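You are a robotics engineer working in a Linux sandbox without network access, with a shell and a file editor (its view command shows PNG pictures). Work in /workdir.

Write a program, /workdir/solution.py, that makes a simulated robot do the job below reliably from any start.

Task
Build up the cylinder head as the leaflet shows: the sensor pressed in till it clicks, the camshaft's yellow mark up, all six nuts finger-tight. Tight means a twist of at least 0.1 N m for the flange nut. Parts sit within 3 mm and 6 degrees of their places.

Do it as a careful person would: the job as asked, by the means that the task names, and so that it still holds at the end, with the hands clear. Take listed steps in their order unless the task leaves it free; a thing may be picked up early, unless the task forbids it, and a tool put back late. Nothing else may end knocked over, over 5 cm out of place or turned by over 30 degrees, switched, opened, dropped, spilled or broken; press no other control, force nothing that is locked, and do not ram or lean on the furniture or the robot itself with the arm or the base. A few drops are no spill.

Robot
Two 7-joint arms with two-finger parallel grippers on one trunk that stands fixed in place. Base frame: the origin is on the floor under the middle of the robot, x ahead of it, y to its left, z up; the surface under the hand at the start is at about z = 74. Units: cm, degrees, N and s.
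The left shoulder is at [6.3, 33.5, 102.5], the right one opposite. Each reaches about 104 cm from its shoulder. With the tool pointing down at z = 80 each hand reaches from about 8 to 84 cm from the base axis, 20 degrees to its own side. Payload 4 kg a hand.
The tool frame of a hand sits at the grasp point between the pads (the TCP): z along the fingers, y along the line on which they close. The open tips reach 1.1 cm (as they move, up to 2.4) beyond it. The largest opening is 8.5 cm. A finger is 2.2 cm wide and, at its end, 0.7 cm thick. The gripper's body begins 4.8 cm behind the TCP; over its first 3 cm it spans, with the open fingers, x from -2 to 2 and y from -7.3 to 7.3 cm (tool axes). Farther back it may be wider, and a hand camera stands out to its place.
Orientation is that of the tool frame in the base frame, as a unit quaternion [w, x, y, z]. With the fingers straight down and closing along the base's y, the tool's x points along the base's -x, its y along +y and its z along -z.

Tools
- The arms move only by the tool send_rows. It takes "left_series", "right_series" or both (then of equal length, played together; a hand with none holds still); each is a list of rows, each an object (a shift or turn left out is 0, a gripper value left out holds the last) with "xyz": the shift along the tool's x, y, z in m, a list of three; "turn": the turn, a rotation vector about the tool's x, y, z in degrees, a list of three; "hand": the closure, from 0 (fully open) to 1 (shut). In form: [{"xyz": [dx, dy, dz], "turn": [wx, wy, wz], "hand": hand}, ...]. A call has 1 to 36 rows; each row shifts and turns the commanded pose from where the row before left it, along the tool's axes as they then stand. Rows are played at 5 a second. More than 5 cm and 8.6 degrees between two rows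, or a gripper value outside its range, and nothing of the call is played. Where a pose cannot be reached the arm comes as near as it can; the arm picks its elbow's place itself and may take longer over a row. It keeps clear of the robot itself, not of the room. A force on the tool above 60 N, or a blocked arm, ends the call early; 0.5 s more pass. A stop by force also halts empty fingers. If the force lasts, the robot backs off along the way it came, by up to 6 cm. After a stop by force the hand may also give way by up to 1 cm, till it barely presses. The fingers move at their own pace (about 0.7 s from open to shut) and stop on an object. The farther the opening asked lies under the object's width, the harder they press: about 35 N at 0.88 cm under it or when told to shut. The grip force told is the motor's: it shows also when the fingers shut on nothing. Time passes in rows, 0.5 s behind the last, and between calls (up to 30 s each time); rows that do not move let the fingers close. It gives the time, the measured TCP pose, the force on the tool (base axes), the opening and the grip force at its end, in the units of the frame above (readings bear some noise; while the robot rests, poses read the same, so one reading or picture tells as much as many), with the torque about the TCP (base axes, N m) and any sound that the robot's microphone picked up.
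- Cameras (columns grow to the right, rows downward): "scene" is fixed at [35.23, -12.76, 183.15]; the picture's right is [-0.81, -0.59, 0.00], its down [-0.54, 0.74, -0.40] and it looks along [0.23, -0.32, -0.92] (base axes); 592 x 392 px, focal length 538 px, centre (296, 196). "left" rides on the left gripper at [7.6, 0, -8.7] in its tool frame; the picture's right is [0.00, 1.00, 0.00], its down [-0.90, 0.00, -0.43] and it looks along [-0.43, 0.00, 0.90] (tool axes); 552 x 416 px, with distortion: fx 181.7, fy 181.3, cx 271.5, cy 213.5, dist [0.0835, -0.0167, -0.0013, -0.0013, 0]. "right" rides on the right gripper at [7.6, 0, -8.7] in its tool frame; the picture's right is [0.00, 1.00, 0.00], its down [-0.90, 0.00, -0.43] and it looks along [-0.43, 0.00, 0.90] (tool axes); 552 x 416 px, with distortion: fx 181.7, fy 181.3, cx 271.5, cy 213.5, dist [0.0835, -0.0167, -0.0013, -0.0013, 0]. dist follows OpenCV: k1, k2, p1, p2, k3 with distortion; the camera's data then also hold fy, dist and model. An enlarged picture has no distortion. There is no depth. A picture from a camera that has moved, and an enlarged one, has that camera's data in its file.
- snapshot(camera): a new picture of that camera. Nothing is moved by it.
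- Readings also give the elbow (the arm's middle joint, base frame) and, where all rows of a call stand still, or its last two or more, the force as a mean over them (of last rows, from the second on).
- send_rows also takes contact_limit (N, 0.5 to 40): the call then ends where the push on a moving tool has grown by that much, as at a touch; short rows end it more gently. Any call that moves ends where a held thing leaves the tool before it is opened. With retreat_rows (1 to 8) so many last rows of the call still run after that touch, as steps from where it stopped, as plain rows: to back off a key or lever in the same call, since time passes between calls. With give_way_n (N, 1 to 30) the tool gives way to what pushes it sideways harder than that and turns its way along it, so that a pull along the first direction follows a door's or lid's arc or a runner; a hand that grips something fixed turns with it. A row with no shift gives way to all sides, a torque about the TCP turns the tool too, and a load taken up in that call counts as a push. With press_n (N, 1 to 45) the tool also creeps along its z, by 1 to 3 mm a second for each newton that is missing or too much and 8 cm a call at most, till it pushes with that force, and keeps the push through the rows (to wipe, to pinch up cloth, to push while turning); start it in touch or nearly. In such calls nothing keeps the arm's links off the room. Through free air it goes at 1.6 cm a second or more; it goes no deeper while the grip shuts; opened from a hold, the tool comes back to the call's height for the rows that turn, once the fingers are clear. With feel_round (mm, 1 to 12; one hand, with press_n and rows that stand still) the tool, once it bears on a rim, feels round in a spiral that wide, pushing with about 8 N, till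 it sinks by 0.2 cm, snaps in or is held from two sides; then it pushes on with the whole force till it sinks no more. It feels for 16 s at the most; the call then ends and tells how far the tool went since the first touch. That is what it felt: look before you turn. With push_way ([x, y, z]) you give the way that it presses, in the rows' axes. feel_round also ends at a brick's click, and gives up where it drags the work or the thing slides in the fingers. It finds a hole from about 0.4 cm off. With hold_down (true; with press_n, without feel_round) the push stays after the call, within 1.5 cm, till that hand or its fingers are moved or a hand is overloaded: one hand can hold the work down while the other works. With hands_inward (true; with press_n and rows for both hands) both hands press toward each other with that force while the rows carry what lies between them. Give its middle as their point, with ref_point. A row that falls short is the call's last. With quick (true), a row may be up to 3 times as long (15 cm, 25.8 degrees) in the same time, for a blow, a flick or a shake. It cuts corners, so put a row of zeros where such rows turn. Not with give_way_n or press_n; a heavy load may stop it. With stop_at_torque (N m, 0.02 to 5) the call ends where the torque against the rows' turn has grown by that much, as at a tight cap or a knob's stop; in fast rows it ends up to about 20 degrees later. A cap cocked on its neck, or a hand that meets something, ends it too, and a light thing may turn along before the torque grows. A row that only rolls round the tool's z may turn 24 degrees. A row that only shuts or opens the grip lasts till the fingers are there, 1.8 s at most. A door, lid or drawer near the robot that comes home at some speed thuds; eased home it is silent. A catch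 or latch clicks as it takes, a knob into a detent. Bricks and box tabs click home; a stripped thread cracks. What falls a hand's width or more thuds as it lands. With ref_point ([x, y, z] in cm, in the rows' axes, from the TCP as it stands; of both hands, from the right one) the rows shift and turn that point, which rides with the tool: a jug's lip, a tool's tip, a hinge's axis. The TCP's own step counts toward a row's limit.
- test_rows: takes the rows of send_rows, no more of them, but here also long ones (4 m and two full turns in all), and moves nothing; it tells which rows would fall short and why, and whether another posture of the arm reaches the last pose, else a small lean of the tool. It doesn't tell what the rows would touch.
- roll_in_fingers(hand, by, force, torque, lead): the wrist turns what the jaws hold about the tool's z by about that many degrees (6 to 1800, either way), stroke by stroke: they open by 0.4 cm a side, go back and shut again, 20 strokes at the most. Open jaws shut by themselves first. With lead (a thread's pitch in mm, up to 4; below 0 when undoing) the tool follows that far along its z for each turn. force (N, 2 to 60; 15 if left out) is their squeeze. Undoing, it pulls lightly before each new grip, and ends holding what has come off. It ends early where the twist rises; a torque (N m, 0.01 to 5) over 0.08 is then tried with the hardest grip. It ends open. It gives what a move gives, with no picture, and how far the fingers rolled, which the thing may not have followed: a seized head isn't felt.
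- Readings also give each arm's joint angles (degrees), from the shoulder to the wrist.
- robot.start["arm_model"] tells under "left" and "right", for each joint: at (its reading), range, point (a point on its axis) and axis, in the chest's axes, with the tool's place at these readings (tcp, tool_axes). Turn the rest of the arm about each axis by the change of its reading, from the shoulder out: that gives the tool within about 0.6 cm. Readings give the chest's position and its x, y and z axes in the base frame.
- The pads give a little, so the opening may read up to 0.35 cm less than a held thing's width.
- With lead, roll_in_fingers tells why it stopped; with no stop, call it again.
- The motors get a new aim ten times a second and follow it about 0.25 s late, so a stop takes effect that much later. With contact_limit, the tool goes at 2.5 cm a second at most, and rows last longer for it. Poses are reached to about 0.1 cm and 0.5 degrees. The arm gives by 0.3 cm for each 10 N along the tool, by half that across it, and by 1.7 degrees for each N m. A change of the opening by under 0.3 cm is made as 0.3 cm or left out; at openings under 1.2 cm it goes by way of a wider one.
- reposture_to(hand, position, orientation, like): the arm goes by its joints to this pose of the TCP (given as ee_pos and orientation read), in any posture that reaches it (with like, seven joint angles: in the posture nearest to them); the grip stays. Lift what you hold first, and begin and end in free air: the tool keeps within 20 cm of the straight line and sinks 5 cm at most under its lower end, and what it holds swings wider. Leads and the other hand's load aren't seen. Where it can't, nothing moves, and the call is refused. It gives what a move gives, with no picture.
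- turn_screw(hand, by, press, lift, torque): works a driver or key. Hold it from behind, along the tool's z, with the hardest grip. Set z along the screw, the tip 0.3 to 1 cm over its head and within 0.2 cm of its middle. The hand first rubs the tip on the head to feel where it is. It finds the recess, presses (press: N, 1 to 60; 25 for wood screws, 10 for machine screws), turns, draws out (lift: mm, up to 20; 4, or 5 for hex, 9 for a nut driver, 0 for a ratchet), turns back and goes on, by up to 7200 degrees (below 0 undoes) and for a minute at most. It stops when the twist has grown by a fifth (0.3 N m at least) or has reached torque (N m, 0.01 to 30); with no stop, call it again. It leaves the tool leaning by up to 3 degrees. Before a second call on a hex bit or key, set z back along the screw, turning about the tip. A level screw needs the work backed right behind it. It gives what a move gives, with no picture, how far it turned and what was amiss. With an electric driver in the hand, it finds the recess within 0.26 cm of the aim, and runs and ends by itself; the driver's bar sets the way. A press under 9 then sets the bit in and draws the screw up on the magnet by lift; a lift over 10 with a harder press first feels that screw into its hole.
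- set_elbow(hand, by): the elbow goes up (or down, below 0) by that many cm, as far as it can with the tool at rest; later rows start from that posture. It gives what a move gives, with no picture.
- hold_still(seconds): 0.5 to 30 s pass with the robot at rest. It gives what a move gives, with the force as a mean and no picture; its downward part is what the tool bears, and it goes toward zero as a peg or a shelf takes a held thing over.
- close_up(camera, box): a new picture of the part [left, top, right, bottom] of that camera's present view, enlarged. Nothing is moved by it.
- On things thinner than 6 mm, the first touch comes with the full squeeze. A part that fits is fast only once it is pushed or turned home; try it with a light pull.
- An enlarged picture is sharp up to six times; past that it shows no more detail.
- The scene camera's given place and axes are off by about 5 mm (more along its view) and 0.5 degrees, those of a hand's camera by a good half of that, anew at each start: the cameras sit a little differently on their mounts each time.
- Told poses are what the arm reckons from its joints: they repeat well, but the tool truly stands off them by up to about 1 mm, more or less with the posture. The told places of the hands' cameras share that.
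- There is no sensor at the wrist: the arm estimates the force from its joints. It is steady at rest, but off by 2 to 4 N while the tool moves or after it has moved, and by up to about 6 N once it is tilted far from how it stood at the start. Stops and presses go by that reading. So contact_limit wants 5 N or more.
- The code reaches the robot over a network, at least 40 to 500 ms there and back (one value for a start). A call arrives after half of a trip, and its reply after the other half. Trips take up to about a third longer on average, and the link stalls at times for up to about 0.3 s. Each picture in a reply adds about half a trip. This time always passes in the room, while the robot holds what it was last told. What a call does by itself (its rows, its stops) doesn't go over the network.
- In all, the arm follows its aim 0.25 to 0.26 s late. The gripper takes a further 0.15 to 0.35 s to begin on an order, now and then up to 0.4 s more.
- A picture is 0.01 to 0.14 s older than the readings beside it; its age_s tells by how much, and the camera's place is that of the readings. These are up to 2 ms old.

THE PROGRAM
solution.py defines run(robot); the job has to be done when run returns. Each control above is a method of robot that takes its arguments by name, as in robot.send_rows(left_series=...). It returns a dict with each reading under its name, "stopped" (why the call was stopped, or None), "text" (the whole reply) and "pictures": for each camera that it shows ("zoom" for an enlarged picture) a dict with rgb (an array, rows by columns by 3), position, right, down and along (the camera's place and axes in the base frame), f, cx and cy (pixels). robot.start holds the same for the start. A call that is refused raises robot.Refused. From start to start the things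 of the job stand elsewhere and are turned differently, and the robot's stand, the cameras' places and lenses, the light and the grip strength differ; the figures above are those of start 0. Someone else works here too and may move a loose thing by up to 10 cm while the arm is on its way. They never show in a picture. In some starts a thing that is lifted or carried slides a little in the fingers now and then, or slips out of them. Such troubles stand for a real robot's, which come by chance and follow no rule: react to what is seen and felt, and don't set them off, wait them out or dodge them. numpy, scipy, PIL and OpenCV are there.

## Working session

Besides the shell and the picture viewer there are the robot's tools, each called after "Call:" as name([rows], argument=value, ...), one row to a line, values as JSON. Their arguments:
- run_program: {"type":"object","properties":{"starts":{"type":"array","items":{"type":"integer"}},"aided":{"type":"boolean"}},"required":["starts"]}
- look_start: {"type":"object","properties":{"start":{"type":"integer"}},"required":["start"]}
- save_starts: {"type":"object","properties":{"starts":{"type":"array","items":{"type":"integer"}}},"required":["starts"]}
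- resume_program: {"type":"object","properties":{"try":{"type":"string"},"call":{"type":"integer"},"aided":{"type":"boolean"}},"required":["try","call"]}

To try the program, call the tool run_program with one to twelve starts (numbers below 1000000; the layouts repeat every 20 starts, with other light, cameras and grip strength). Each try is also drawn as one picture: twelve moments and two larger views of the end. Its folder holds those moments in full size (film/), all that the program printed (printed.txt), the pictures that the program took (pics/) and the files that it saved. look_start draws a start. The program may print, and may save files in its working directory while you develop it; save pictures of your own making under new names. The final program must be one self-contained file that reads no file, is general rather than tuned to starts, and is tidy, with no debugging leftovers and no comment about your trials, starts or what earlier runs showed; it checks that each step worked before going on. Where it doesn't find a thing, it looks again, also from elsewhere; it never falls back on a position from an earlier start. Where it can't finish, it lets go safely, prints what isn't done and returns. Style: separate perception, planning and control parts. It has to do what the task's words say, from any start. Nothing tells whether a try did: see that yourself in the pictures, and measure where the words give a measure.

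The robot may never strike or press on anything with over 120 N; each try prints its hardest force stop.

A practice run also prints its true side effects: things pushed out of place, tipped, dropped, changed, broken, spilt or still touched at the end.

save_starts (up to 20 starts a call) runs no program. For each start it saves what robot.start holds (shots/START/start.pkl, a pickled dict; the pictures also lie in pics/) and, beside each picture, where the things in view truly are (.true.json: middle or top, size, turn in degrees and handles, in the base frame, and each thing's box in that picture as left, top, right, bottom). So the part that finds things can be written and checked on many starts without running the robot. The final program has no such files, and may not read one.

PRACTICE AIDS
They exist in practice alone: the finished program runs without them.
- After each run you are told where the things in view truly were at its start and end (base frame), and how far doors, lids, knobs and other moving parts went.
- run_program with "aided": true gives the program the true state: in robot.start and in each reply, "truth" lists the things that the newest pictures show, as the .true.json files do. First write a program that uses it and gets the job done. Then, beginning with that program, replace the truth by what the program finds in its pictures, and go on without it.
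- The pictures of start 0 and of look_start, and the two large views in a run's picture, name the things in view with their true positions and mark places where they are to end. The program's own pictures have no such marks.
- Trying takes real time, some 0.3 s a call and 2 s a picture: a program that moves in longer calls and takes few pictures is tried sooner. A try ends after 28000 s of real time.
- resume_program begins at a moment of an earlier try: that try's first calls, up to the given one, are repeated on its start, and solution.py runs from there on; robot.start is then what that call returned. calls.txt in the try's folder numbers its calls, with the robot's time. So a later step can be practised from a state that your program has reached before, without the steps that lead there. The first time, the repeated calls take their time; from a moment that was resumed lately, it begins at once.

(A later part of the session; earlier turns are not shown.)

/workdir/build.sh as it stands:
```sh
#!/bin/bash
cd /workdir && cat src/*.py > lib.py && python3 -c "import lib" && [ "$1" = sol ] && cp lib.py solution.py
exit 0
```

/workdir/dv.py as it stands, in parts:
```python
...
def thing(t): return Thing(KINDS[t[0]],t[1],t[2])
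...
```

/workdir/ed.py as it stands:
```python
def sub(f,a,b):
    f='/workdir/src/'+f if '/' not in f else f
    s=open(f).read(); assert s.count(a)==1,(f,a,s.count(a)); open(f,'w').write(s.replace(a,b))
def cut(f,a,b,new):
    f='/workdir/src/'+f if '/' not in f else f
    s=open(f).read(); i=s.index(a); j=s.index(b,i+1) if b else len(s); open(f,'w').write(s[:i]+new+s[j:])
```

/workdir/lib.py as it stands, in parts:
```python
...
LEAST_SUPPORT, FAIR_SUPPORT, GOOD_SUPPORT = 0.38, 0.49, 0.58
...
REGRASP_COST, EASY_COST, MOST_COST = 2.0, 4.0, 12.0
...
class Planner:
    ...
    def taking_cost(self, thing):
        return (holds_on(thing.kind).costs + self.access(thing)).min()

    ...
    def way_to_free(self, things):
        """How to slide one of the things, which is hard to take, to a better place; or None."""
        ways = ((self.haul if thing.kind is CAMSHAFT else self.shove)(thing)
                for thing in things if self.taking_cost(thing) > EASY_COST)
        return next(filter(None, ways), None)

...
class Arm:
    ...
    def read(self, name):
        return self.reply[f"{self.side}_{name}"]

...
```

View /workdir/v/m.png

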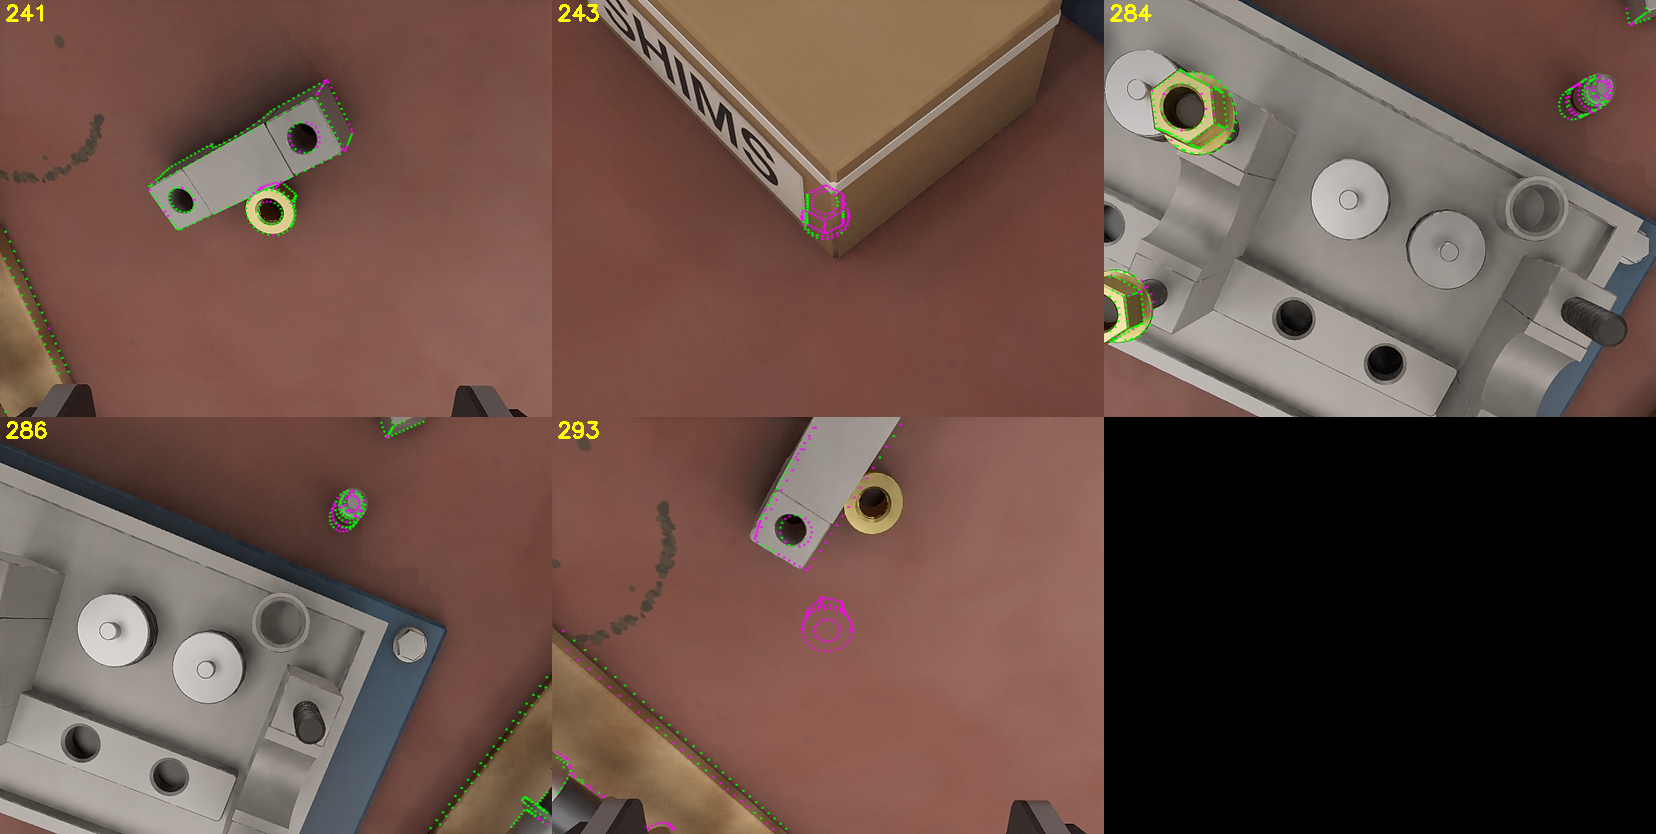

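```bash
cd /workdir && grep -h SHOVE runs/02[079]_*/log.txt | cut -c1-110 | head -20; cat src/20_pictures.py
```

```text
[ 104  190.0] SHOVE r adjuster[7.77, 8.89, 0.6] up[-1.0, -0.0, -0.0] s0.75 from [4.3, 9.2, 3.04] lean 30 [5.22
[ 113  244.9] SHOVE r adjuster[9.85, 8.71, 0.6] up[-1.0, 0.0, -0.0] s0.77 from [6.24, 8.98, 2.95] lean 30 [2.8
[ 234  444.6] SHOVE l sensor[-12.07, -14.03, 0.94] up[-1.0, -0.0, 0.0] s0.82 from [-15.63, -13.89, 2.9] lean 1
[ 838 1795.3] SHOVE l cap[-10.33, 0.12, 14.03] up[-0.02, -0.02, 1.0] s0.88 from [-10.34, -4.83, 15.69] lean 0 
[ 845 1835.3] SHOVE l cap[-10.36, 0.13, 14.03] up[-0.02, -0.02, 1.0] s0.87 from [-10.37, -5.05, 15.69] lean 0 
[ 852 1876.8] SHOVE l cap[-10.35, 0.13, 14.03] up[-0.02, -0.02, 1.0] s0.80 from [-10.43, 5.0, 15.79] lean 6 [-
[ 859 1916.2] SHOVE l cap[-10.34, -0.05, 14.03] up[-0.02, -0.02, 1.0] s0.70 from [-10.55, 5.08, 15.79] lean 6 
[ 967 2181.2] SHOVE l cap[-10.36, 0.07, 14.11] up[0.03, 0.01, 1.0] s0.87 from [-10.27, 4.93, 15.88] lean 6 [-0
[ 974 2220.0] SHOVE l cap[-10.4, -0.16, 14.11] up[0.03, 0.01, 1.0] s0.50 from [-10.41, -5.12, 15.78] lean 0 [0
[ 981 2260.4] SHOVE l cap[-10.39, 0.12, 14.06] up[-0.0, -0.0, 1.0] s0.90 from [-10.6, 5.16, 15.89] lean 6 [-0.
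[ 492 1880.9] SHOVE r nut[9.57, 10.9, 0.5] up[-0.0, -0.0, 1.0] s0.76 from [7.45, 10.9, 2.95] lean 20 [5.4, 0.0
[ 500 1909.9] SHOVE r nut[11.14, 11.06, 0.5] up[-0.0, 0.0, 1.0] s0.86 from [12.79, 8.86, 2.93] lean 45 [-1.11,


# ======================================================================================
# Perception: pictures, colours and edges
# ======================================================================================

# For each material some typical looks: their share, then the mean and the spread of
# log(red / green), log(green / blue) and log(brightness), each less that of the bare bench.
LOOKS = {
    "bench": [(0.80, 0.01, 0.01, -0.03, 0.04, 0.03, 0.13),
              (0.15, -0.08, -0.03, 0.16, 0.04, 0.03, 0.14),
              (0.05, -0.04, -0.03, -0.44, 0.06, 0.04, 0.22)],
    "wood": [(0.43, -0.31, 0.18, 0.59, 0.04, 0.04, 0.14),
             (0.38, -0.23, 0.25, 0.19, 0.04, 0.05, 0.25),
             (0.18, -0.10, 0.29, -0.46, 0.06, 0.11, 0.26)],
    "plate": [(0.51, -0.77, -0.36, -0.12, 0.06, 0.03, 0.19),
              (0.29, -0.64, -0.29, -0.01, 0.05, 0.03, 0.19),
              (0.20, -0.69, -0.31, -0.81, 0.06, 0.035, 0.33)],
    "alloy": [(0.74, -0.49, -0.14, 0.66, 0.04, 0.03, 0.27),
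              (0.17, -0.41, -0.11, -0.12, 0.08, 0.05, 0.32),
              (0.08, -0.21, -0.01, -0.53, 0.09, 0.09, 0.48)],
    "steel": [(0.54, -0.46, -0.15, 0.58, 0.06, 0.04, 0.32),
              (0.31, -0.15, -0.06, -0.24, 0.08, 0.04, 0.19),
              (0.15, 0.06, 0.02, -0.64, 0.07, 0.04, 0.21)],
    "dark": [(0.43, -0.50, -0.21, -0.11, 0.05, 0.04, 0.38),
             (0.41, -0.39, -0.15, -0.83, 0.09, 0.04, 0.37),
             (0.16, -0.15, -0.08, -1.15, 0.11, 0.07, 0.39)],
    "brass": [(0.44, -0.29, 0.76, 0.03, 0.06, 0.46, 0.29),
              (0.32, -0.15, 0.63, -0.60, 0.09, 0.30, 0.40),
              (0.24, -0.41, 0.26, 0.61, 0.06, 0.16, 0.27)],
    "blue": [(0.53, -0.97, -0.75, -0.19, 0.08, 0.04, 0.20),
             (0.47, -0.73, -0.63, -0.10, 0.12, 0.07, 0.37)],
    "paper": [(0.84, -0.49, -0.11, 0.82, 0.03, 0.03, 0.19),
              (0.16, -0.40, -0.12, -0.10, 0.26, 0.13, 0.30)],
}
BENCH, WOOD, PLATE, ALLOY, STEEL, DARK, BRASS, BLUE, PAPER, UNKNOWN = range(len(MATERIALS) + 1)
ANY_LOOK = -1.4             # the log density of a colour about which nothing is known
EDGE_BINS = 8
BEVEL = 0.02                # how far off its place an edge may appear


def distances_to_edges(dx, dy, least):
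    """For each direction of an edge, how far the nearest such edge is from each pixel."""
    edges = cv2.Canny(np.int16(dx * 1000), np.int16(dy * 1000), 800 * least, 1300 * least, L2gradient=True) > 0
    rows, columns = np.nonzero(edges)
    bins = np.arctan2(dy[edges], dx[edges]) / np.pi * EDGE_BINS
    elsewhere = np.ones((EDGE_BINS, *edges.shape), np.uint8)
    elsewhere[:, rows, columns] = np.abs(wrapped(bins - np.arange(EDGE_BINS)[:, None], EDGE_BINS)) > 1.15
    return np.array([cv2.distanceTransform(layer, cv2.DIST_L2, 3) for layer in elsewhere])


class View:
    """A picture without distortion, with the camera's pose and what stands in its way."""

    def __init__(self, picture, pose, screen=None):
        self.rgb, self.pose, self.screen = picture["rgb"], pose, screen
        self.focal = picture["f"]
        self.centre = np.array([picture["cx"], picture["cy"]]) - 0.5
        self.size = np.array(self.rgb.shape[1::-1])

    @property
    def eye(self):
        return self.pose[:3, 3]

    def project(self, points):
        local = carry(inverse(self.pose), points)
        return local[..., :2] / np.maximum(local[..., 2:], 0.5) * self.focal + self.centre

    def rays(self, pixels):
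        flat = (np.asarray(pixels, float) - self.centre) / self.focal
        return np.concatenate([flat, np.ones_like(flat[..., :1])], -1) @ self.pose[:3, :3].T

    def at_height(self, pixels, height):
        rays = self.rays(pixels)
        return self.eye + rays * (height - self.eye[2]) / np.minimum(rays[..., 2:], -0.05)

    def scale(self, point):
        """Pixels for each cm at that point."""
        return self.focal / max(carry(inverse(self.pose), point)[2], 0.5)

    def scale_at_height(self, height):
        return self.scale(self.at_height(self.size / 2, height))

    def holds(self, pixels, border=4):
        return np.all((pixels > border) & (pixels < self.size - 1 - border), -1)

    def paint(self, canvas, body, origin=(0, 0), zoom=1.0, value=None):
        """Draws the body's prisms, the far ones first, each with its material's number."""
        pixels = np.clip((self.project(body.corners) - origin + 0.5) * zoom - 0.5, -5000, 5000)
        pixels = np.int32(pixels * 16)
        for index in np.argsort(-np.linalg.norm(body.corners.mean(1) - self.eye, axis=1)):
            cv2.fillConvexPoly(canvas, cv2.convexHull(pixels[index]),
                               int(body.materials[index] if value is None else value), cv2.LINE_8, 4)
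        return canvas

    def mask(self, body, grow=0):
        mask = self.paint(np.zeros(self.size[::-1], np.uint8), body, value=1)
        return cv2.dilate(mask, disc(grow)) > 0

    @cached_property
    def blocked(self):
        return self.mask(self.screen, 6) if self.screen else np.zeros(self.size[::-1], bool)

    @cached_property
    def looks(self):
        """The log density of each pixel's colour under each material, and last under none."""
        logs = np.log(cv2.GaussianBlur(np.float32(self.rgb), (0, 0), 0.7) + 6)
        red, green, blue = cv2.split(logs)
        channels = np.array([red - green, green - blue, (red + green + blue) / 3])
        hue, warmth, light = some = channels[:, ::4, ::4]
        reddish = (hue > 0.35) & (hue > warmth + 0.18)
        bench = np.median(some[:, reddish], 1) if reddish.mean() > 0.03 else (0.55, 0.22, np.median(light) - 0.4)
        channels -= np.float32(bench)[:, None, None]
        layers = []
        for material in MATERIALS:
            density = np.full(red.shape, 0.03 * np.exp(ANY_LOOK), np.float32)
            for share, *look in LOOKS[material]:
                misfit = sum(((value - mean) / spread) ** 2 for value, mean, spread
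                             in zip(channels, look[:3], look[3:]))
                density += np.exp(-np.minimum(misfit, 40) / 2) * float(share / 15.75 / np.prod(look[3:]))
            layers.append(np.log(density))
        return np.array([*layers, np.full(red.shape, ANY_LOOK, np.float32)])

    @cached_property
    def bare(self):
        """Some of the pixels in the larger patches of the bench's colour."""
        alike = self.looks[BENCH] > np.delete(self.looks, [BENCH, STEEL], 0).max(0)
        patches = blobs(cv2.morphologyEx(np.uint8(alike), cv2.MORPH_OPEN, disc(3)), 1500)
        return np.vstack([np.zeros((0, 2), int), *(patch[::3] for patch in patches)])

    @cached_property
    def smooth(self):
        return cv2.GaussianBlur(np.sqrt(np.float32(self.rgb)), (0, 0), 0.8)

    @cached_property
    def slopes(self):
        """The gradient of the colour that changes most, and the weakest that counts as an edge."""
        dx, dy = (cv2.Sobel(self.smooth, cv2.CV_32F, *order, scale=1 / 8) for order in ((1, 0), (0, 1)))
        strongest = np.argmax(dx ** 2 + dy ** 2, 2)[..., None]
        dx, dy = (np.take_along_axis(d, strongest, 2)[..., 0] for d in (dx, dy))
        return dx, dy, max(0.07, 3.2 * np.percentile(np.hypot(dx, dy), 30))

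    @cached_property
    def edge_distances(self):
        return distances_to_edges(*self.slopes)

    def without(self, body, scale):
        """The view without the edges that lie along the body's outline."""
        _, pixels, normals = outline_in(self, body.outline[visible_outline(self, body, ())])
        dashes = pixels[:, None] + scale * np.c_[[-0.25, 0.25]] * normals[:, None, ::-1] * [1, -1]
        kept = cv2.polylines(np.ones(self.size[::-1], np.uint8), np.int32(dashes + 0.5), False, 0, int(0.16 * scale))
        view, (dx, dy, least) = copy(self), self.slopes
        view.edge_distances = distances_to_edges(dx * kept, dy * kept, least)
        return view

    def edge_distance(self, columns, rows, normals):
        bins = np.int32(np.round(np.arctan2(normals[:, 1], normals[:, 0]) / np.pi * EDGE_BINS)) % EDGE_BINS
        width, height = np.int32(self.size)
        columns, rows = np.int32(columns + 0.5).clip(0, width - 1), np.int32(rows + 0.5).clip(0, height - 1)
        return self.edge_distances.take((bins * height + rows) * width + columns)

    def nearest_edges(self, pixels, normals, reach):
        """How far along each normal the best edge lies, and how much it can be trusted."""
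        steps = np.arange(-reach - 2, reach + 3)
        across = pixels[:, None] + steps[:, None] * normals[:, None]
        tangents = normals[:, None, ::-1] * [1, -1]
        profile = sum(cv2.remap(self.smooth, np.float32(across + side * tangents), None, cv2.INTER_LINEAR)
                      for side in (-1.2, 0, 1.2)) / 3
        slope = np.linalg.norm(profile[:, 2:] - profile[:, :-2], axis=2) / 2
        before, middle, after = slope[:, :-2], slope[:, 1:-1], slope[:, 2:]
        peaks = (middle >= before) & (middle > after) & (middle > self.slopes[2])
        merit = peaks * np.sqrt(middle) * np.exp(-(steps[2:-2] / reach) ** 2)
        best = np.arange(len(pixels)), merit.argmax(1)
        bend = np.minimum(before[best] - 2 * middle[best] + after[best], -1e-6)
        return (steps[2:-2][best[1]] + (before[best] - after[best]) / bend / 2,
                peaks[best] * np.minimum(middle[best] / 0.4, 1))


@dataclass
class Fit:
    pose: np.ndarray
    support: float = 0.0    # the share of the visible outline that lies on edges
    samples: int = 0


def outline_in(view, outline):
    """Where the outline's samples are, in space and in the picture, and their normals there."""
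    points, tangents = outline[:, :3], outline[:, 3:6]
    points = points + outline[:, 6:7] * unit(np.cross(tangents, points - view.eye))
    pixels = view.project(points)
    return points, pixels, unit(view.project(points + 0.01 * tangents) - pixels)[:, ::-1] * [1, -1]


def visible_outline(view, body, screens):
    """Which samples of the placed body's outline the view shows."""
    points, pixels, _ = outline_in(view, body.outline)
    back = unit(view.eye - points)
    shown = view.holds(pixels) & (np.abs(np.sum(back * body.outline[:, 3:6], 1)) < 0.97)
    for other, shrink in ((body, 0.02), *((screen, 0.0) for screen in screens if screen)):
        if not shown.any():
            break
        corners = view.project(other.corners)
        other = other.only(np.all((corners.max(1) > pixels[shown].min(0))
                                  & (corners.min(1) < pixels[shown].max(0)), 1))
        if len(other.planes):
            enter, leave = other.crossings(points[shown], back[shown], shrink)
            shown[shown] = ~np.any(leave > np.maximum(enter, 0.05 + body.outline[shown, 7:]), 1)
    return shown


def fit_edges(view, body, pose, frame, spread, screen=None, coarse=True):
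    """Moves the body so that its outline falls on the picture's edges.

    It is free to shift along and to turn about the frame's axes by about the six spreads. As its
    edges are bevelled, it may also look a little smaller or larger than it is.
    """
    centre = body.outline[:, :3].mean(0)
    spread = np.r_[spread, BEVEL / np.linalg.norm(body.outline[:, :3].std(0))]
    step, chance = np.zeros(7), np.random.default_rng(0)

    def posed():
        return frame @ nudge((step * spread)[:6]) @ inverse(frame) @ pose

    def linearised(shown):
        outline, middle = body.at(posed()).outline[shown], carry(posed(), centre)
        outline[:, :3] += step[6] * spread[6] * (outline[:, :3] - middle)
        outline[:, 6] *= 1 + step[6] * spread[6]
        points, pixels, normals = outline_in(view, outline)
        axes = frame[:3, :3].T
        motions = [*axes, *(np.radians(np.cross(axis, points - frame[:3, 3])) for axis in axes), points - middle]
        flow = np.stack([view.project(points + 0.01 * motion) - pixels for motion in motions], -1)
        return pixels, normals, flow * 100 * spread

    for stage in ("coarse", "coarse", 3, 2, 2)[0 if coarse else 2:]:
        if stage != 2:
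            shown = visible_outline(view, body.at(posed()), (view.screen, screen))
            if shown.sum() < 15:
                return Fit(pose)
            scale = view.scale(carry(posed(), body.outline[shown, :3].mean(0)))
        pixels, normals, flow = linearised(shown)
        if stage == "coarse":
            some = chance.permutation(len(pixels))[:250]
            step[:6] += best_guess(view, pixels[some], normals[some], flow[some, :, :6], step[:6], chance)
            continue
        offsets, trust = view.nearest_edges(pixels, normals, stage + int(scale / 50))
        rates, change = np.einsum("ni,nik->nk", normals, flow), np.zeros(7)
        for _ in range(6):
            weights = trust / (1 + ((rates @ change - offsets) / (0.3 * stage + scale / 200)) ** 2) ** 2
            change = np.linalg.solve(rates.T @ (rates * weights[:, None]) + np.eye(7),
                                     rates.T @ (weights * offsets) - step)
        step += change
    pixels, normals, _ = linearised(shown)
    near = view.edge_distance(*pixels.T, normals) <= max(1.0, 0.035 * scale)
    return Fit(posed(), near.mean(), len(near))


def best_guess(view, pixels, normals, flow, step, chance):
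    """The change, among random ones that narrow round by round, that best meets the edges."""
    mean, root = np.zeros(6), np.eye(6)
    for _ in range(7):
        guesses = mean + chance.standard_normal((300, 6)) @ root.T
        guesses[0] = mean
        slack = max(1.0, 0.4 * np.sqrt(np.mean((flow @ root) ** 2) * 6))
        distance = view.edge_distance(
            *(np.float32(pixels[:, axis] + guesses @ flow[:, axis].T) for axis in (0, 1)), normals)
        merit = np.mean(1 / (1 + (distance / slack) ** 2), 1) - 0.002 * np.sum((step + guesses) ** 2, 1)
        best = guesses[np.argsort(-merit)[:24]]
        mean, root = best.mean(0), np.linalg.cholesky(0.8 * np.cov(best.T) + 0.15 * root @ root.T)
    return best[0]


def gains_over(view, background):
    """How much better each material explains each pixel than the background that is expected.

    The last layer tells how far the background fails to explain it. Where nothing is
    expected, all layers are zero.
    """
    expected = np.full(background.shape, -np.inf, np.float32)
    for material in (BENCH, WOOD, PLATE):
        near = cv2.dilate(np.uint8(background == material), disc(2)) > 0
        np.maximum(expected, view.looks[material], out=expected, where=near)
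    gains = np.clip(view.looks - np.maximum(expected, ANY_LOOK), -1.8, 3)
    gains[UNKNOWN] = np.clip(ANY_LOOK - expected, 0, 3)
    gains[STEEL] = np.maximum(gains[STEEL], -0.3)                   # it mirrors the background
    gains[WOOD] = np.maximum(gains[WOOD], gains[UNKNOWN] - 3)       # other things may lie on it
    return gains * (background != UNKNOWN)


def match_colours(view, gains, body, poses, reach, detail=30):
    """Slides the body, in each of the poses, over the picture by up to reach cm.

    It gives the best place of each as (score, pose), the best first. The score counts the
    colour gain inside the body, less what is unexplained just round it, in cm2.
    """
    middle = carry(poses[0], body.points).mean(0)
    scale, centre = view.scale(middle), view.project(middle)
    half = max(np.abs(view.project(carry(pose, body.points)) - centre).max() for pose in poses)
    zoom = min(1.0, detail / 2 / half)
    inner, slide = int(half * zoom) + 4, int(np.ceil(reach * scale * zoom))
    origin = centre + 0.5 - (inner + 0.5) / zoom
    layers = [*np.unique(body.materials), UNKNOWN]
    corner, finer = centre - (inner + slide + 0.25) / zoom, 2 * (2 * (inner + slide) + 1)
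    window = np.array([cv2.resize(
        cv2.warpAffine(gains[layer], np.c_[np.eye(2) / zoom / 2, corner], (finer, finer),
                       flags=cv2.INTER_LINEAR | cv2.WARP_INVERSE_MAP),
        None, fx=0.5, fy=0.5, interpolation=cv2.INTER_AREA) for layer in layers])
    templates = []
    for pose in poses:
        labels = view.paint(np.full((2 * inner + 1,) * 2, UNKNOWN, np.uint8), body.at(pose), origin, zoom)
        template = np.float32(labels == np.array(layers)[:, None, None])
        template[-1] = -0.5 * (cv2.erode(template[-1], disc(1)) - cv2.erode(template[-1], disc(3)))
        templates.append(template)
    shape = (fft.next_fast_len(finer // 2, True),) * 2
    spectra = fft.rfft2(window, shape) * fft.rfft2(templates, shape).conj()
    found = []
    for pose, scores in zip(poses, fft.irfft2(spectra.sum(1), shape)[:, :2 * slide + 1, :2 * slide + 1]):
        _, score, _, place = cv2.minMaxLoc(scores)
        offset = view.at_height(centre + (np.array(place) - slide) / zoom, middle[2]) - middle
        found.append((score / (scale * zoom) ** 2, moved(pose, offset)))
    return sorted(found, key=lambda match: -match[0])


def blobs(mask, least):
    """The pixels (column, row) of each patch of the mask with at least that many, largest first."""
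    count, labels, stats, _ = cv2.connectedComponentsWithStats(np.uint8(mask))
    order = sorted(range(1, count), key=lambda index: -stats[index, cv2.CC_STAT_AREA])
    return [np.argwhere(labels == index)[:, ::-1] for index in order
            if stats[index, cv2.CC_STAT_AREA] >= least]


def true_mount(picture, mount):
    """The camera's pose on the tool, from a picture of the open fingers; None if they are not made out."""
    marks, view, fit = gripper_marks(), View(picture, mount), Fit(np.eye(4))
    for ahead in (0, -0.6, 0.6, -1.2, 1.2):
        pose = shift(*ahead * mount[:3, 2])
        for size in (1.0, 0.5, 0.3):
            trial = fit_edges(view, marks, pose, mount, size * np.array([0.3, 0.3, 0.3, 0.5, 0.5, 0.5]))
            pose, fit = trial.pose, max(fit, trial, key=lambda fit: fit.support)
    return inverse(fit.pose) @ mount if fit.support > 0.7 else None
```

```bash
cd /workdir && cat src/10_models.py
```

```text
# ======================================================================================
# Models: the shapes of the parts, the fixtures and the gripper
# ======================================================================================
#
# A body is a set of convex prisms and an outline. Each row of an outline is one sample of
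# an edge: its point (3), its tangent (3), the radius of the cylinder whose flank it stands
# for (0 for a sharp edge) and how deep it lies sunk in a hole.

MATERIALS = ("bench", "wood", "plate", "alloy", "steel", "dark", "brass", "blue", "paper")
ROUND = 12
NO_EDGES = np.zeros((0, 8))


def lifted(flat, height, axis):
    """Points of a cross-section, put at a height along one of the axes."""
    flat = np.atleast_2d(np.asarray(flat, float))
    return np.roll(np.c_[np.full(len(flat), float(height)), flat], axis, axis=1)


def polygon(corners, radius, centre=(0, 0), arc=None):
    angles = np.radians(np.linspace(*(arc or (0, 360)), corners, endpoint=bool(arc)))
    return centre + radius * np.c_[np.cos(angles), np.sin(angles)]


def line(a, b, flank=0.0):
    a, b = np.asarray(a, float), np.asarray(b, float)
    count = int(np.ceil(7 * np.linalg.norm(b - a) ** 0.6))
    along = (np.arange(count)[:, None] + 0.5) / count
    return np.c_[a + along * (b - a), np.tile([*unit(b - a), flank, 0.0], (count, 1))]


def path(*points):
    return np.vstack([line(a, b) for a, b in zip(points, points[1:])])


def loop(section, height, axis=2):
    points = lifted(section, height, axis)
    return path(*points, points[0])


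def ring(radius, height, axis=2, centre=(0, 0), arc=(0, 360), sunk=0.0):
    count = int(np.ceil(30 * radius ** 0.6 * (arc[1] - arc[0]) / 360))
    angles = np.radians(arc[0] + (arc[1] - arc[0]) * (np.arange(count) + 0.5) / count)
    spokes = np.c_[np.cos(angles), np.sin(angles)]
    return np.c_[lifted(centre + radius * spokes, height, axis),
                 lifted(spokes[:, ::-1] * [-1, 1], 0, axis), np.tile([0.0, sunk], (count, 1))]


@dataclass
class Body:
    corners: np.ndarray     # prisms x 2 ROUND x 3
    planes: np.ndarray      # prisms x (ROUND + 2) x 4; inside, normal . point + offset < 0
    materials: np.ndarray
    outline: np.ndarray

    def at(self, pose):
        outline = self.outline.copy()
        outline[:, :3] = carry(pose, outline[:, :3])
        outline[:, 3:6] = outline[:, 3:6] @ pose[:3, :3].T
        return Body(carry(pose, self.corners), self.planes @ inverse(pose), self.materials, outline)

    def with_edges(self, *edges):
        return Body(self.corners, self.planes, self.materials, np.vstack([self.outline, *edges]))

    def plain(self):
        """The same prisms without an outline."""
        return Body(self.corners, self.planes, self.materials, NO_EDGES)

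    def outlined_above(self, height):
        return self.plain().with_edges(self.outline[self.outline[:, 2] > height])

    def only(self, chosen):
        return Body(self.corners[chosen], self.planes[chosen], self.materials[chosen], NO_EDGES)

    @property
    def points(self):
        return self.corners.reshape(-1, 3)

    def skin(self, spacing):
        """Points that cover the prisms' surfaces."""
        def steps(length):
            return np.linspace(0, 1, int(np.ceil(length / spacing)) + 1)

        points = []
        for corners in self.corners:
            low, rise = corners[:ROUND], corners[ROUND] - corners[0]
            rim = np.vstack([a + np.outer(steps(np.linalg.norm(b - a)), b - a) for a, b in zip(low, np.roll(low, -1, 0))])
            spokes = rim - rim.mean(0)
            end = np.vstack([rim - part * spokes for part in steps(np.linalg.norm(spokes, axis=1).min())])
            points += [*(rim + part * rise for part in steps(np.linalg.norm(rise))), end, end + rise]
        points = np.vstack(points)
        points = points[~self.contains(points, -0.05)]
        return points[np.sort(np.unique(np.round(points / spacing * 2), return_index=True, axis=0)[1])]

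    def contains(self, points, margin):
        """Whether each point lies in one of the prisms, or within the margin of one."""
        heights = np.float32(points) @ np.float32(self.planes[..., :3].reshape(-1, 3).T)
        heights = heights.reshape(*heights.shape[:-1], *self.planes.shape[:2]) + np.float32(self.planes[..., 3])
        return heights.max(-1).min(-1) < margin

    def crossings(self, starts, directions, shrink=0.0):
        """How far along each ray it enters and leaves each prism (rays x prisms)."""
        flat = self.planes.reshape(-1, 4).astype(np.float32)
        shape = (-1, *self.planes.shape[:2])
        height = (np.float32(starts) @ flat[:, :3].T + flat[:, 3] + shrink).reshape(shape)
        rate = (np.float32(directions) @ flat[:, :3].T).reshape(shape)
        reach = -height / np.where(np.abs(rate) < 1e-6, np.float32(1e-6), rate)
        enters = rate <= -1e-6
        return np.where(enters, reach, -np.inf).max(2), np.where(enters, np.inf, reach).min(2)


def join(*bodies):
    return Body(*(np.concatenate([getattr(body, name) for body in bodies])
                  for name in ("corners", "planes", "materials", "outline")))


def prism(material, section, low, high, axis=2):
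    """A convex cross-section, drawn out along one of the axes."""
    section = np.asarray(section, float)
    sides = np.roll(section, -1, 0) - section
    normals = unit(sides[:, ::-1] * [1, -1])
    normals *= np.sign(np.sum(normals * (section - section.mean(0)), 1))[:, None]
    order = np.minimum(np.arange(ROUND), len(section) - 1)
    walls = np.c_[lifted(normals, 0, axis), -np.sum(normals * section, 1)][order]
    planes = np.vstack([walls, [*np.eye(3)[axis], -high], [*-np.eye(3)[axis], low]])
    ends = lifted(section, low, axis), lifted(section, high, axis)
    outline = np.vstack([loop(section, low, axis), loop(section, high, axis), *map(line, *ends)])
    return Body(np.vstack([end[order] for end in ends])[None], planes[None],
                np.array([MATERIALS.index(material)]), outline)


def rectangle(a, b):
    return [(a[0], b[0]), (a[1], b[0]), (a[1], b[1]), (a[0], b[1])]


def box(material, x, y, z):
    return prism(material, rectangle(x, y), *z)


def cylinder(material, radius, low, high, axis=2, centre=(0, 0)):
    ends = lifted(centre, low, axis)[0], lifted(centre, high, axis)[0]
    return prism(material, polygon(ROUND, radius, centre), low, high, axis).plain().with_edges(
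        ring(radius, low, axis, centre), ring(radius, high, axis, centre),
        line(*ends, radius), line(*ends, -radius))


def bar(material, a, b, radius, across):
    """A link with blunt ends from a to b in the y-z plane."""
    along = unit(np.subtract(b, a)) * radius
    side = along[::-1] * [1, -1]
    section = [a + side, b + side, b + along + side / 2, b + along - side / 2,
               b - side, a - side, a - along - side / 2, a - along + side / 2]
    return prism(material, section, -across, across, 0).plain()


def socket(radius, top, centre=(0, 0)):
    """The dark mouth of a hole."""
    return cylinder("dark", radius, top - 0.01, top, centre=centre).plain().with_edges(
        ring(radius, top, centre=centre))


def both(half):
    return -half, half


# --- The head. Its x runs along the camshaft, its y to the back; z is zero on the bench.

VALVE_X = (-7.0, -3.5, 3.5, 7.0)
TOWER_X = (-10.5, 0.0, 10.5)
BORE_Y, STUD_Y = -2.2, 2.4
BOSS = (8.8, 4.6)
PLATE_TOP, DECK, RAIL_TOP, BOSS_TOP, CAM_AXIS, STUD_TOP = 0.8, 6.2, 7.2, 8.4, 11.3, 14.25
REST_AXIS = 4.1


def head_body():
    pieces = [box("plate", both(15.9), both(7.2), (0, PLATE_TOP)),
              box("alloy", both(12.4), both(6.0), (PLATE_TOP, DECK)).plain(),
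              box("alloy", both(9.35), (-3.2, -1.2), (DECK, RAIL_TOP)),
              cylinder("alloy", 1.0, DECK, BOSS_TOP, centre=BOSS)]
    edges = [loop(rectangle(both(12.4), both(6.0)), 7.0), ring(0.72, BOSS_TOP, centre=BOSS),
             loop(rectangle(both(11.8), both(5.4)), 7.0)]
    for side in (-1, 1):
        pieces += [box("alloy", both(12.4), sorted((5.4 * side, 6.0 * side)), (DECK, 7.0)).plain(),
                   box("alloy", sorted((11.8 * side, 12.4 * side)), both(6.0), (DECK, 7.0)).plain()]
        pieces += [cylinder("alloy", 0.8, PLATE_TOP, 1.5, centre=(x, 5.8 * side)).plain()
                   for x in both(14.3)]
    for x in (*both(8.0), *both(2.25)):
        pieces.append(cylinder("dark", 0.38, -7.3, -6.0, 1, (3.45, x)).plain())
    for x in VALVE_X:
        valve = (x, -BORE_Y)
        pieces += [cylinder("dark", 1.15, DECK, 7.7, centre=valve).plain(),
                   cylinder("alloy", 1.25, 7.7, 7.9, centre=valve).plain(),
                   cylinder("alloy", 0.3, 7.9, 8.55, centre=valve).plain()]
        edges += [ring(1.25, 7.9, centre=valve), ring(0.3, 8.55, centre=valve),
                  ring(0.74, RAIL_TOP, centre=(x, BORE_Y)),
                  ring(0.62, RAIL_TOP - 0.2, centre=(x, BORE_Y), sunk=0.4)]
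    for x in TOWER_X:
        faces = (x - 0.9, x + 0.9)
        pieces.append(box("alloy", faces, both(3.27), (DECK, CAM_AXIS - 1.225)).plain())
        edges += [ring(1.225, face, 0, (0, CAM_AXIS), arc=(180, 360)) for face in faces]
        for side in (-1, 1):
            post = sorted((1.225 * side, 3.27 * side))
            pieces += [box("alloy", faces, post, (CAM_AXIS - 1.225, CAM_AXIS)).plain(),
                       cylinder("dark", 0.4, CAM_AXIS, STUD_TOP, centre=(x, STUD_Y * side))]
            edges += [loop(rectangle(faces, post), CAM_AXIS)]
            edges += [line((face, 3.27 * side, DECK), (face, 3.27 * side, CAM_AXIS)) for face in faces]
    return join(*pieces).with_edges(*edges)


def rest_body():
    pieces = [box("wood", both(11.75), both(2.6), (0, 0.65))]
    for x in (-10.5, 10.5):
        for side in (-1, 1):
            jaw = np.array([(0, 0.65), (2.6, 0.65), (2.6, 4.4), (2.0, 4.4), (0, 2.4)]) * (side, 1)
            pieces.append(prism("wood", jaw, x - 0.7, x + 0.7, 0).plain().with_edges(
                *(path(*lifted(jaw[1:], face, 0)) for face in (x - 0.7, x + 0.7)),
                *map(line, lifted(jaw[2:4], x - 0.7, 0), lifted(jaw[2:4], x + 0.7, 0))))
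    return join(*pieces)


def tray_body():
    return join(box("wood", both(8.5), both(7.0), (0, 0.85)), box("wood", both(8.0), (3.3, 6.3), (0.85, 2.2)),
                *(socket(0.655, 2.2, (x, 4.8)) for x in (-6, -2, 2, 6)))


def block_body():
    return join(box("wood", both(2.2), both(2.2), (0, 2.1)), socket(0.76, 2.1))


def leaflet_body():
    return box("paper", both(21.0), (0, 0.4), (0.7, 30.4)).at(turn(X, -30))


# --- The parts, each upright as it sits in the head.

def adjuster_body():
    return join(cylinder("steel", 0.6, 0.1, 1.18), cylinder("dark", 0.6, 1.18, 1.475).plain(),
                cylinder("steel", 0.6, 1.475, 2.9), cylinder("steel", 0.45, 2.9, 3.41),
                cylinder("steel", 0.29, 3.41, 3.6).plain()).with_edges(ring(0.29, 3.6))


def follower_body():
    cheek = [(-1.32, 0), (2.93, 0), (2.93, 0.79), (0.88, 1.37), (-1.32, 1.37)]
    pieces = [box("dark", both(0.7), (-2.93, -1.32), (0, 0.88)).plain(),
              box("dark", both(0.5), (1.2, 2.85), (0.3, 0.72)).plain(),
              cylinder("steel", 0.84, -0.46, 0.46, 0, (0, 0.885)),
              cylinder("brass", 0.6, 0.88, 1.2, centre=(0, -2.15)).plain(),
              cylinder("brass", 0.38, 1.2, 1.45, centre=(0, -2.15)).plain()]
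    edges = [ring(0.6, 1.0, centre=(0, -2.15)), line((-0.5, 1.2, 0.72), (0.5, 1.2, 0.72))]
    edges += [line((-0.7, y, z), (0.7, y, z)) for y, z in ((-2.93, 0), (-2.93, 0.88), (2.9, 0.75))]
    for side in (-1, 1):
        pieces.append(prism("dark", cheek, *sorted((0.5 * side, 0.7 * side)), 0).plain())
        edges += [loop([(-2.93, 0), *cheek[1:], (-1.32, 0.88), (-2.93, 0.88)], 0.7 * side, 0),
                  path(*lifted(cheek[2:], 0.5 * side, 0)), ring(0.3, 0.7 * side, 0, (0, 0.885))]
    return join(*pieces).with_edges(*edges)


def sensor_body():
    return join(cylinder("dark", 0.69, -1.45, 0), cylinder("dark", 0.936, 0, 2.48),
                cylinder("blue", 0.643, 2.48, 3.56), cylinder("dark", 0.555, -1.62, -1.45).plain()
                ).with_edges(ring(0.555, -1.62), ring(0.69, -0.56), ring(0.69, -0.77))


LOBE_BASE, LOBE_NOSE, LOBE_THROW, LOBE_HALF_WIDTH = 1.295, 0.975, 0.91, 0.555
LOBE_ANGLES = (29, 145, 170, 5)


def lobe_body(x):
    """A cam whose nose points along y."""
    flank = np.degrees(np.arccos((LOBE_BASE - LOBE_NOSE) / LOBE_THROW))
    arcs = ((LOBE_NOSE, (LOBE_THROW, 0), both(flank)), (LOBE_BASE, (0, 0), (flank, 360 - flank)))
    section = np.vstack([polygon(count, radius, centre, arc) for count, (radius, centre, arc) in zip((4, 8), arcs)])
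    faces = x - LOBE_HALF_WIDTH, x + LOBE_HALF_WIDTH
    edges = [line(*lifted(section[ends], face, 0)) for face in faces for ends in ([3, 4], [-1, 0])]
    for radius, centre, arc in arcs:
        edges += [ring(radius, face, 0, centre, arc) for face in faces]
        edges += [line((faces[0], *centre), (faces[1], *centre), side) for side in both(radius)]
    return prism("alloy", section, *faces, 0).plain().with_edges(*edges)


def camshaft_body():
    pieces = [cylinder("dark", 3.15, -13.85, -13.44, 0).plain(),
              cylinder("alloy", 0.9, -14.4, -13.85, 0).plain(),
              box("brass", (-14.02, -13.42), both(0.41), (1.7, 3.28))]
    bands = [(x - 0.98, x + 0.98, 1.2) for x in TOWER_X] + [(-1.39, -1.17, 1.55), (1.17, 1.39, 1.55)]
    pieces += [cylinder("alloy", radius, low, high, 0) for low, high, radius in bands]
    pieces += [lobe_body(x).at(turn(X, angle)) for x, angle in zip(VALVE_X, LOBE_ANGLES)]
    ends = [-13.44, 11.96, *np.ravel(np.array(bands)[:, :2]), *np.add.outer(VALVE_X, both(LOBE_HALF_WIDTH)).flat]
    pieces += [cylinder("dark", 0.94, low, high, 0) for low, high in np.sort(ends).reshape(-1, 2) if high - low > 0.3]
    return join(*pieces)


def cap_body():
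    pieces = [box("alloy", both(0.885), span, (low, 1.8)).plain()
              for span, low in (((-3.265, -1.1), 0), (both(1.1), 1.1), ((1.1, 3.265), 0))]
    edges = [loop(rectangle(both(0.885), both(3.265)), 1.8)]
    for side in (-1, 1):
        foot = lifted(rectangle(both(0.885), (1.225 * side, 3.265 * side)), 0, 2)
        edges += [path(*foot, foot[0]), *(line(corner, corner + 1.8 * Z) for corner in foot[2:]),
                  ring(1.225, 0.885 * side, 0, arc=(0, 180), sunk=0.3),
                  *(ring(0.45, z, centre=(0, STUD_Y * side)) for z in (0, 1.8))]
    return join(*pieces).with_edges(*edges)


def nut_body():
    flats, top = polygon(6, 0.74), polygon(6, 0.705)
    return join(cylinder("brass", 0.845, 0, 0.19), prism("brass", top, 0.19, 1.1).plain()).with_edges(
        loop(flats, 0.19), *map(line, lifted(flats, 0.19, 2), lifted(flats, 1.05, 2)), loop(top, 1.1),
        ring(0.43, 0), ring(0.46, 1.1))


# --- The gripper, in the tool frame.

FULL_OPENING = 8.52
PAD_LENGTH, PAD_HALF_WIDTH = 3.75, 1.1
CAMERA_MOUNT = shift(7.66, 0, -8.7) @ turn(Y, -25.48) @ turn(Z, 90)


def fingertip(opening):
    """How far the fingertips reach beyond the TCP."""
    return np.sqrt(5.73 ** 2 - (opening / 2 - 0.55) ** 2) - 3.275


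def fingers(opening):
    half, tip = opening / 2, fingertip(opening)
    knuckle = np.array([half + 2.5, tip - 5.05])
    driver = np.array([5.7, -6.55]) + np.array([0.5, -2.15]) * opening / FULL_OPENING
    finger = join(
        box("dark", both(PAD_HALF_WIDTH), (half, half + 0.7), (tip - PAD_LENGTH, tip)),
        prism("dark", [(half + 0.7, tip - 0.65), (half + 1.3, tip - 0.95),
                       (half + 1.4, tip - 4.4), (half + 0.7, tip - 4.4)], -0.7, 0.7, 0),
        bar("dark", np.array([half + 0.75, tip - 4.4]), knuckle, 0.6, 1.4),
        bar("dark", knuckle, driver, 0.6, 1.4),
        bar("dark", driver, np.array([3.05, -9.0]), 0.6, 1.4),
        bar("dark", np.array([1.3, -7.7]), np.array([half + 0.75, tip - 4.4]), 0.6, 1.9))
    return join(finger, finger.at(turn(Z, 180)))


PALM = join(box("dark", both(1.1), both(1.55), (-5.7, -4.8)), box("dark", both(2.0), both(2.6), (-7.3, -5.65)))
WRIST = join(box("dark", both(3.0), both(3.8), (-10.0, -7.3)), cylinder("dark", 3.9, -14.0, -10.0),
             box("dark", (-5.4, -2.9), both(1.5), (-11.9, -8.3)),
             box("dark", (3.0, 9.8), both(1.3), (-11.5, -8.3)),
             box("dark", (0, 8.0), both(4.7), (-16.7, -13.8)), cylinder("dark", 4.4, -24.0, -14.0),
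             cylinder("dark", 6.0, -37.0, -24.0))


def gripper_marks():
    """The edges of the wide open gripper that its own camera sees."""
    half = np.vstack([
        line((1.1, 4.929, -2.5), (1.1, 4.929, 0.5)), line((1.1, 4.415, -2.5), (1.1, 4.415, 0.5)),
        line((1.1, 4.48, 0.785), (1.1, 4.86, 0.785)), line((1.1, 4.48, -2.631), (1.1, 4.86, -2.631)),
        line((-1.1, 4.272, -2.4), (-1.1, 4.272, 0.5)), line((-0.7, 4.272, 1.126), (0.7, 4.272, 1.126)),
        path((1.052, 0, -5.062), (1.052, 0.786, -4.851), (1.052, 1.533, -4.851), (1.052, 1.533, -5.1)),
        ring(0.117, 1.716, 0, (3.07, -5.671))])
    return PALM.only([]).with_edges(half, half * [1, -1, 1, 1, -1, 1, 1, 1])


class Relief:
    """The heights of the tops of things, on a level grid whose corner is the frame."""

    def __init__(self, frame, cell, heights):
        self.frame, self.cell, self.heights = frame, cell, heights
        self.to_cells = np.float32(inverse(frame)[:2] / cell)
        self.widenings = {}

    def cells(self, points):
        return np.float32(points) @ self.to_cells[:, :3].T + self.to_cells[:, 3]

    def points(self, cells):
        return carry(self.frame, lifted(np.multiply(cells, self.cell), 0, 2))

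    def raised_by(self, *bodies):
        heights = self.heights.copy()
        for body in bodies:
            cells = self.cells(body.corners)
            lows = np.maximum(np.int32(cells.min(1)), 0)
            highs = np.minimum(np.int32(cells.max(1)) + 2, heights.shape[::-1])
            for index in np.flatnonzero(np.all(highs > lows, 1)):
                area = tuple(slice(low, high) for low, high in zip(lows[index], highs[index]))[::-1]
                starts = self.points(np.mgrid[area][::-1].reshape(2, -1).T) * [1, 1, 0]
                enter, leave = body.only([index]).crossings(starts, [Z], -0.03)
                tops = np.where(leave > enter, leave - 0.03, 0).reshape(heights[area].shape)
                heights[area] = np.maximum(heights[area], tops)
        return Relief(self.frame, self.cell, heights)

    def hollowed(self, body):
        """The relief without what reaches up into the body from below."""
        covered = Relief(self.frame, self.cell, 0 * self.heights).raised_by(body).heights > 0
        return Relief(self.frame, self.cell, np.minimum(
            self.heights, np.where(covered, body.points[:, 2].min(), np.inf), dtype=np.float32))

    def around(self, point, half):
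        """The square part that reaches that far from the point."""
        corner, size = np.round(self.cells(point) - half / self.cell), int(2 * half / self.cell)
        heights = cv2.warpAffine(self.heights, np.c_[np.eye(2), -corner], (size, size),
                                 flags=cv2.INTER_NEAREST, borderMode=cv2.BORDER_REPLICATE)
        return Relief(self.frame @ shift(*corner * self.cell), self.cell, heights)

    def coarser(self, factor):
        heights = cv2.dilate(self.heights, np.ones((factor | 1,) * 2, np.uint8))
        return Relief(self.frame, self.cell * factor, heights[::factor, ::factor].copy())

    def widened(self, margin):
        if margin not in self.widenings:
            change = cv2.dilate if margin > 0 else cv2.erode
            self.widenings[margin] = Relief(self.frame, self.cell, change(self.heights, disc(abs(margin) / self.cell)))
        return self.widenings[margin]

    def clearance(self, poses, points):
        """For each pose, how far the lowest of the points that it carries stays above the tops."""
        points = np.float32(np.c_[points, np.ones(len(points))].T)
        least = [np.zeros(0)]
        for start in range(0, len(poses), 200):
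            some = np.float32(poses[start:start + 200])
            columns, rows = ((axis @ some) @ points for axis in self.to_cells)
            tops = cv2.remap(self.heights, columns, rows, cv2.INTER_NEAREST, borderMode=cv2.BORDER_REPLICATE)
            least.append((some[:, 2] @ points - tops).min(1))
        return np.concatenate(least)


def disc(radius):
    size = 2 * int(round(radius)) + 1
    return cv2.getStructuringElement(cv2.MORPH_ELLIPSE, (size, size))
```

```bash
cd /workdir && python3 - <<'E'
from ed import *
sub('33_holds.py','for thing in things if self.taking_cost(thing) > EASY_COST)','for thing in things if thing.support > LEAST_SUPPORT and self.taking_cost(thing) > EASY_COST)')
E
./build.sh; cat > unused.py <<'E'
import ast,re,collections,sys
src=open('lib.py').read(); tree=ast.parse(src)
defs=set(); uses=collections.Counter()
for n in ast.walk(tree):
    if isinstance(n,(ast.FunctionDef,ast.ClassDef)): defs.add(n.name)
    elif isinstance(n,ast.Name):
        if isinstance(n.ctx,ast.Store): defs.add(n.id)
        else: uses[n.id]+=1
    elif isinstance(n,ast.Attribute):
        if isinstance(n.ctx,ast.Store): defs.add(n.attr)
        else: uses[n.attr]+=1
    elif isinstance(n,ast.alias): defs.add(n.asname or n.name)
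print('unused',sorted(d for d in defs if not uses[d] and d not in('_','__init__','run')))
for f in ast.walk(tree):
    if isinstance(f,ast.FunctionDef):
        loads={n.id for n in ast.walk(f) if isinstance(n,ast.Name) and isinstance(n.ctx,ast.Load)}
        st={n.id for n in ast.walk(f) if isinstance(n,ast.Name) and isinstance(n.ctx,ast.Store)}|{a.arg for a in f.args.args}
        if st-loads-{'_','self'}: print(f.name,st-loads-{'_','self'})
print('long lines',[(i+1,len(l)) for i,l in enumerate(src.split('\n')) if len(l)>124])
E
python3 unused.py
```

```text
unused ['ALLOY', 'BLUE', 'DARK', 'PAPER', 'aligning']
long lines [(1216, 130), (1582, 125), (1775, 132), (1789, 127), (2025, 126), (2272, 126), (2506, 128)]
```

```bash
cd /workdir && for n in 1216 1582 1775 1789 2025 2272 2506; do sed -n "${n}p" lib.py; done; awk 'length>120' lib.py | wc -l; awk 'length>120 {print NR": "$0}' lib.py
```

```text
                    rivals.append((thing, 0.7 * score / matches[0][0] - 0.03 * is_tipped(resting) - 0.2 * (resting[2, 2] < -0.5)))
        grazing = ((skin @ downs.T).max(0) - 0.09 - slide * downs[:, 0] - PAD_HALF_WIDTH * np.abs(downs[:, 0])) / downs[:, 2]
                    options += [(cost + costs.max(0).min(), Shove(side, thing, starts[costs.max(0).argmin()], (length + 0.4) * way))
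            tools = np.array([shaft.pose @ shift(held) @ turn(X, spin) @ turn(Y, lean) @ shift(z=0.7 - fingertip(width)) @ flip
        self.pose, view.pose, view.screen = moved(self.pose, -error), moved(view.pose, -error), view.screen.at(shift(*-error))
        arm.follow(paced([arm.pose, *(moved(pose, 0.5 * Z) for pose in (arm.pose, transfer.goal @ inverse(hold)))], 0.5, 1.5))
        print(f"Giving up: {trouble}. Not done:", ", ".join(f"{undone.count(name)} x {name}" for name in dict.fromkeys(undone)))
19
199:             rim = np.vstack([a + np.outer(steps(np.linalg.norm(b - a)), b - a) for a, b in zip(low, np.roll(low, -1, 0))])
1216:                     rivals.append((thing, 0.7 * score / matches[0][0] - 0.03 * is_tipped(resting) - 0.2 * (resting[2, 2] < -0.5)))
1419:         return np.hypot(points[..., 0] - self.shoulder[0], np.maximum(np.abs(points[..., 1]) - abs(self.shoulder[1]), 0))
1437:         sideways = np.tan(np.radians(self.SWIVEL)) * np.linalg.norm(np.cross(forearm, out), axis=-1, keepdims=True) * hinge
1574:     downs = np.array([-(rest @ turn(Z, spin) @ frame)[2, :3] for rest, _ in kind.rests for spin in (0, 180)[:kind.turns]])
1582:         grazing = ((skin @ downs.T).max(0) - 0.09 - slide * downs[:, 0] - PAD_HALF_WIDTH * np.abs(downs[:, 0])) / downs[:, 2]
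1607:         hold for pinch in kind.pinches for lean in LEANS[LEANS < pinch.sweep] for hold in pinch_holds(kind, pinch, lean))
1706:         far = np.min([np.linalg.norm((points - reach.shoulder)[..., :2], axis=-1) for reach in self.reaches.values()], 0)
1775:                     options += [(cost + costs.max(0).min(), Shove(side, thing, starts[costs.max(0).argmin()], (length + 0.4) * way))
1782:         for (held, other_end), angle in product(((-10.5, 11.0), (10.5, -13.6)), np.outer((5, 8, 12, 18, 26), (1, -1)).flat):
1789:             tools = np.array([shaft.pose @ shift(held) @ turn(X, spin) @ turn(Y, lean) @ shift(z=0.7 - fingertip(width)) @ flip
1793:                 options.append((cost, Transfer(side, shaft, None, tools[costs.max(0).argmin()], landing.pose, width, cost)))
1816:             tools = np.array([reach.leaned_in(pointing_down(point + (fingertip(width) + HOVER) * Z, yaw)) for yaw in yaws])
2025:         self.pose, view.pose, view.screen = moved(self.pose, -error), moved(view.pose, -error), view.screen.at(shift(*-error))
2102:         side = min(self.arms, key=lambda side: self.arms[side].reach.viewpoint(target, height)[1] + (side != self.arm.side))
2238:             shove.thing.pose = moved(shove.thing.pose, (arm.pose - shove.start)[:3, 3] * [1, 1, 0] - 0.4 * unit(shove.push))
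2272:         arm.follow(paced([arm.pose, *(moved(pose, 0.5 * Z) for pose in (arm.pose, transfer.goal @ inverse(hold)))], 0.5, 1.5))
2468:     return [seat for seat in filled if not seat.fast and all(other.kind is not covers.get(seat.kind) for other in filled)]
2506:         print(f"Giving up: {trouble}. Not done:", ", ".join(f"{undone.count(name)} x {name}" for name in dict.fromkeys(undone)))
```

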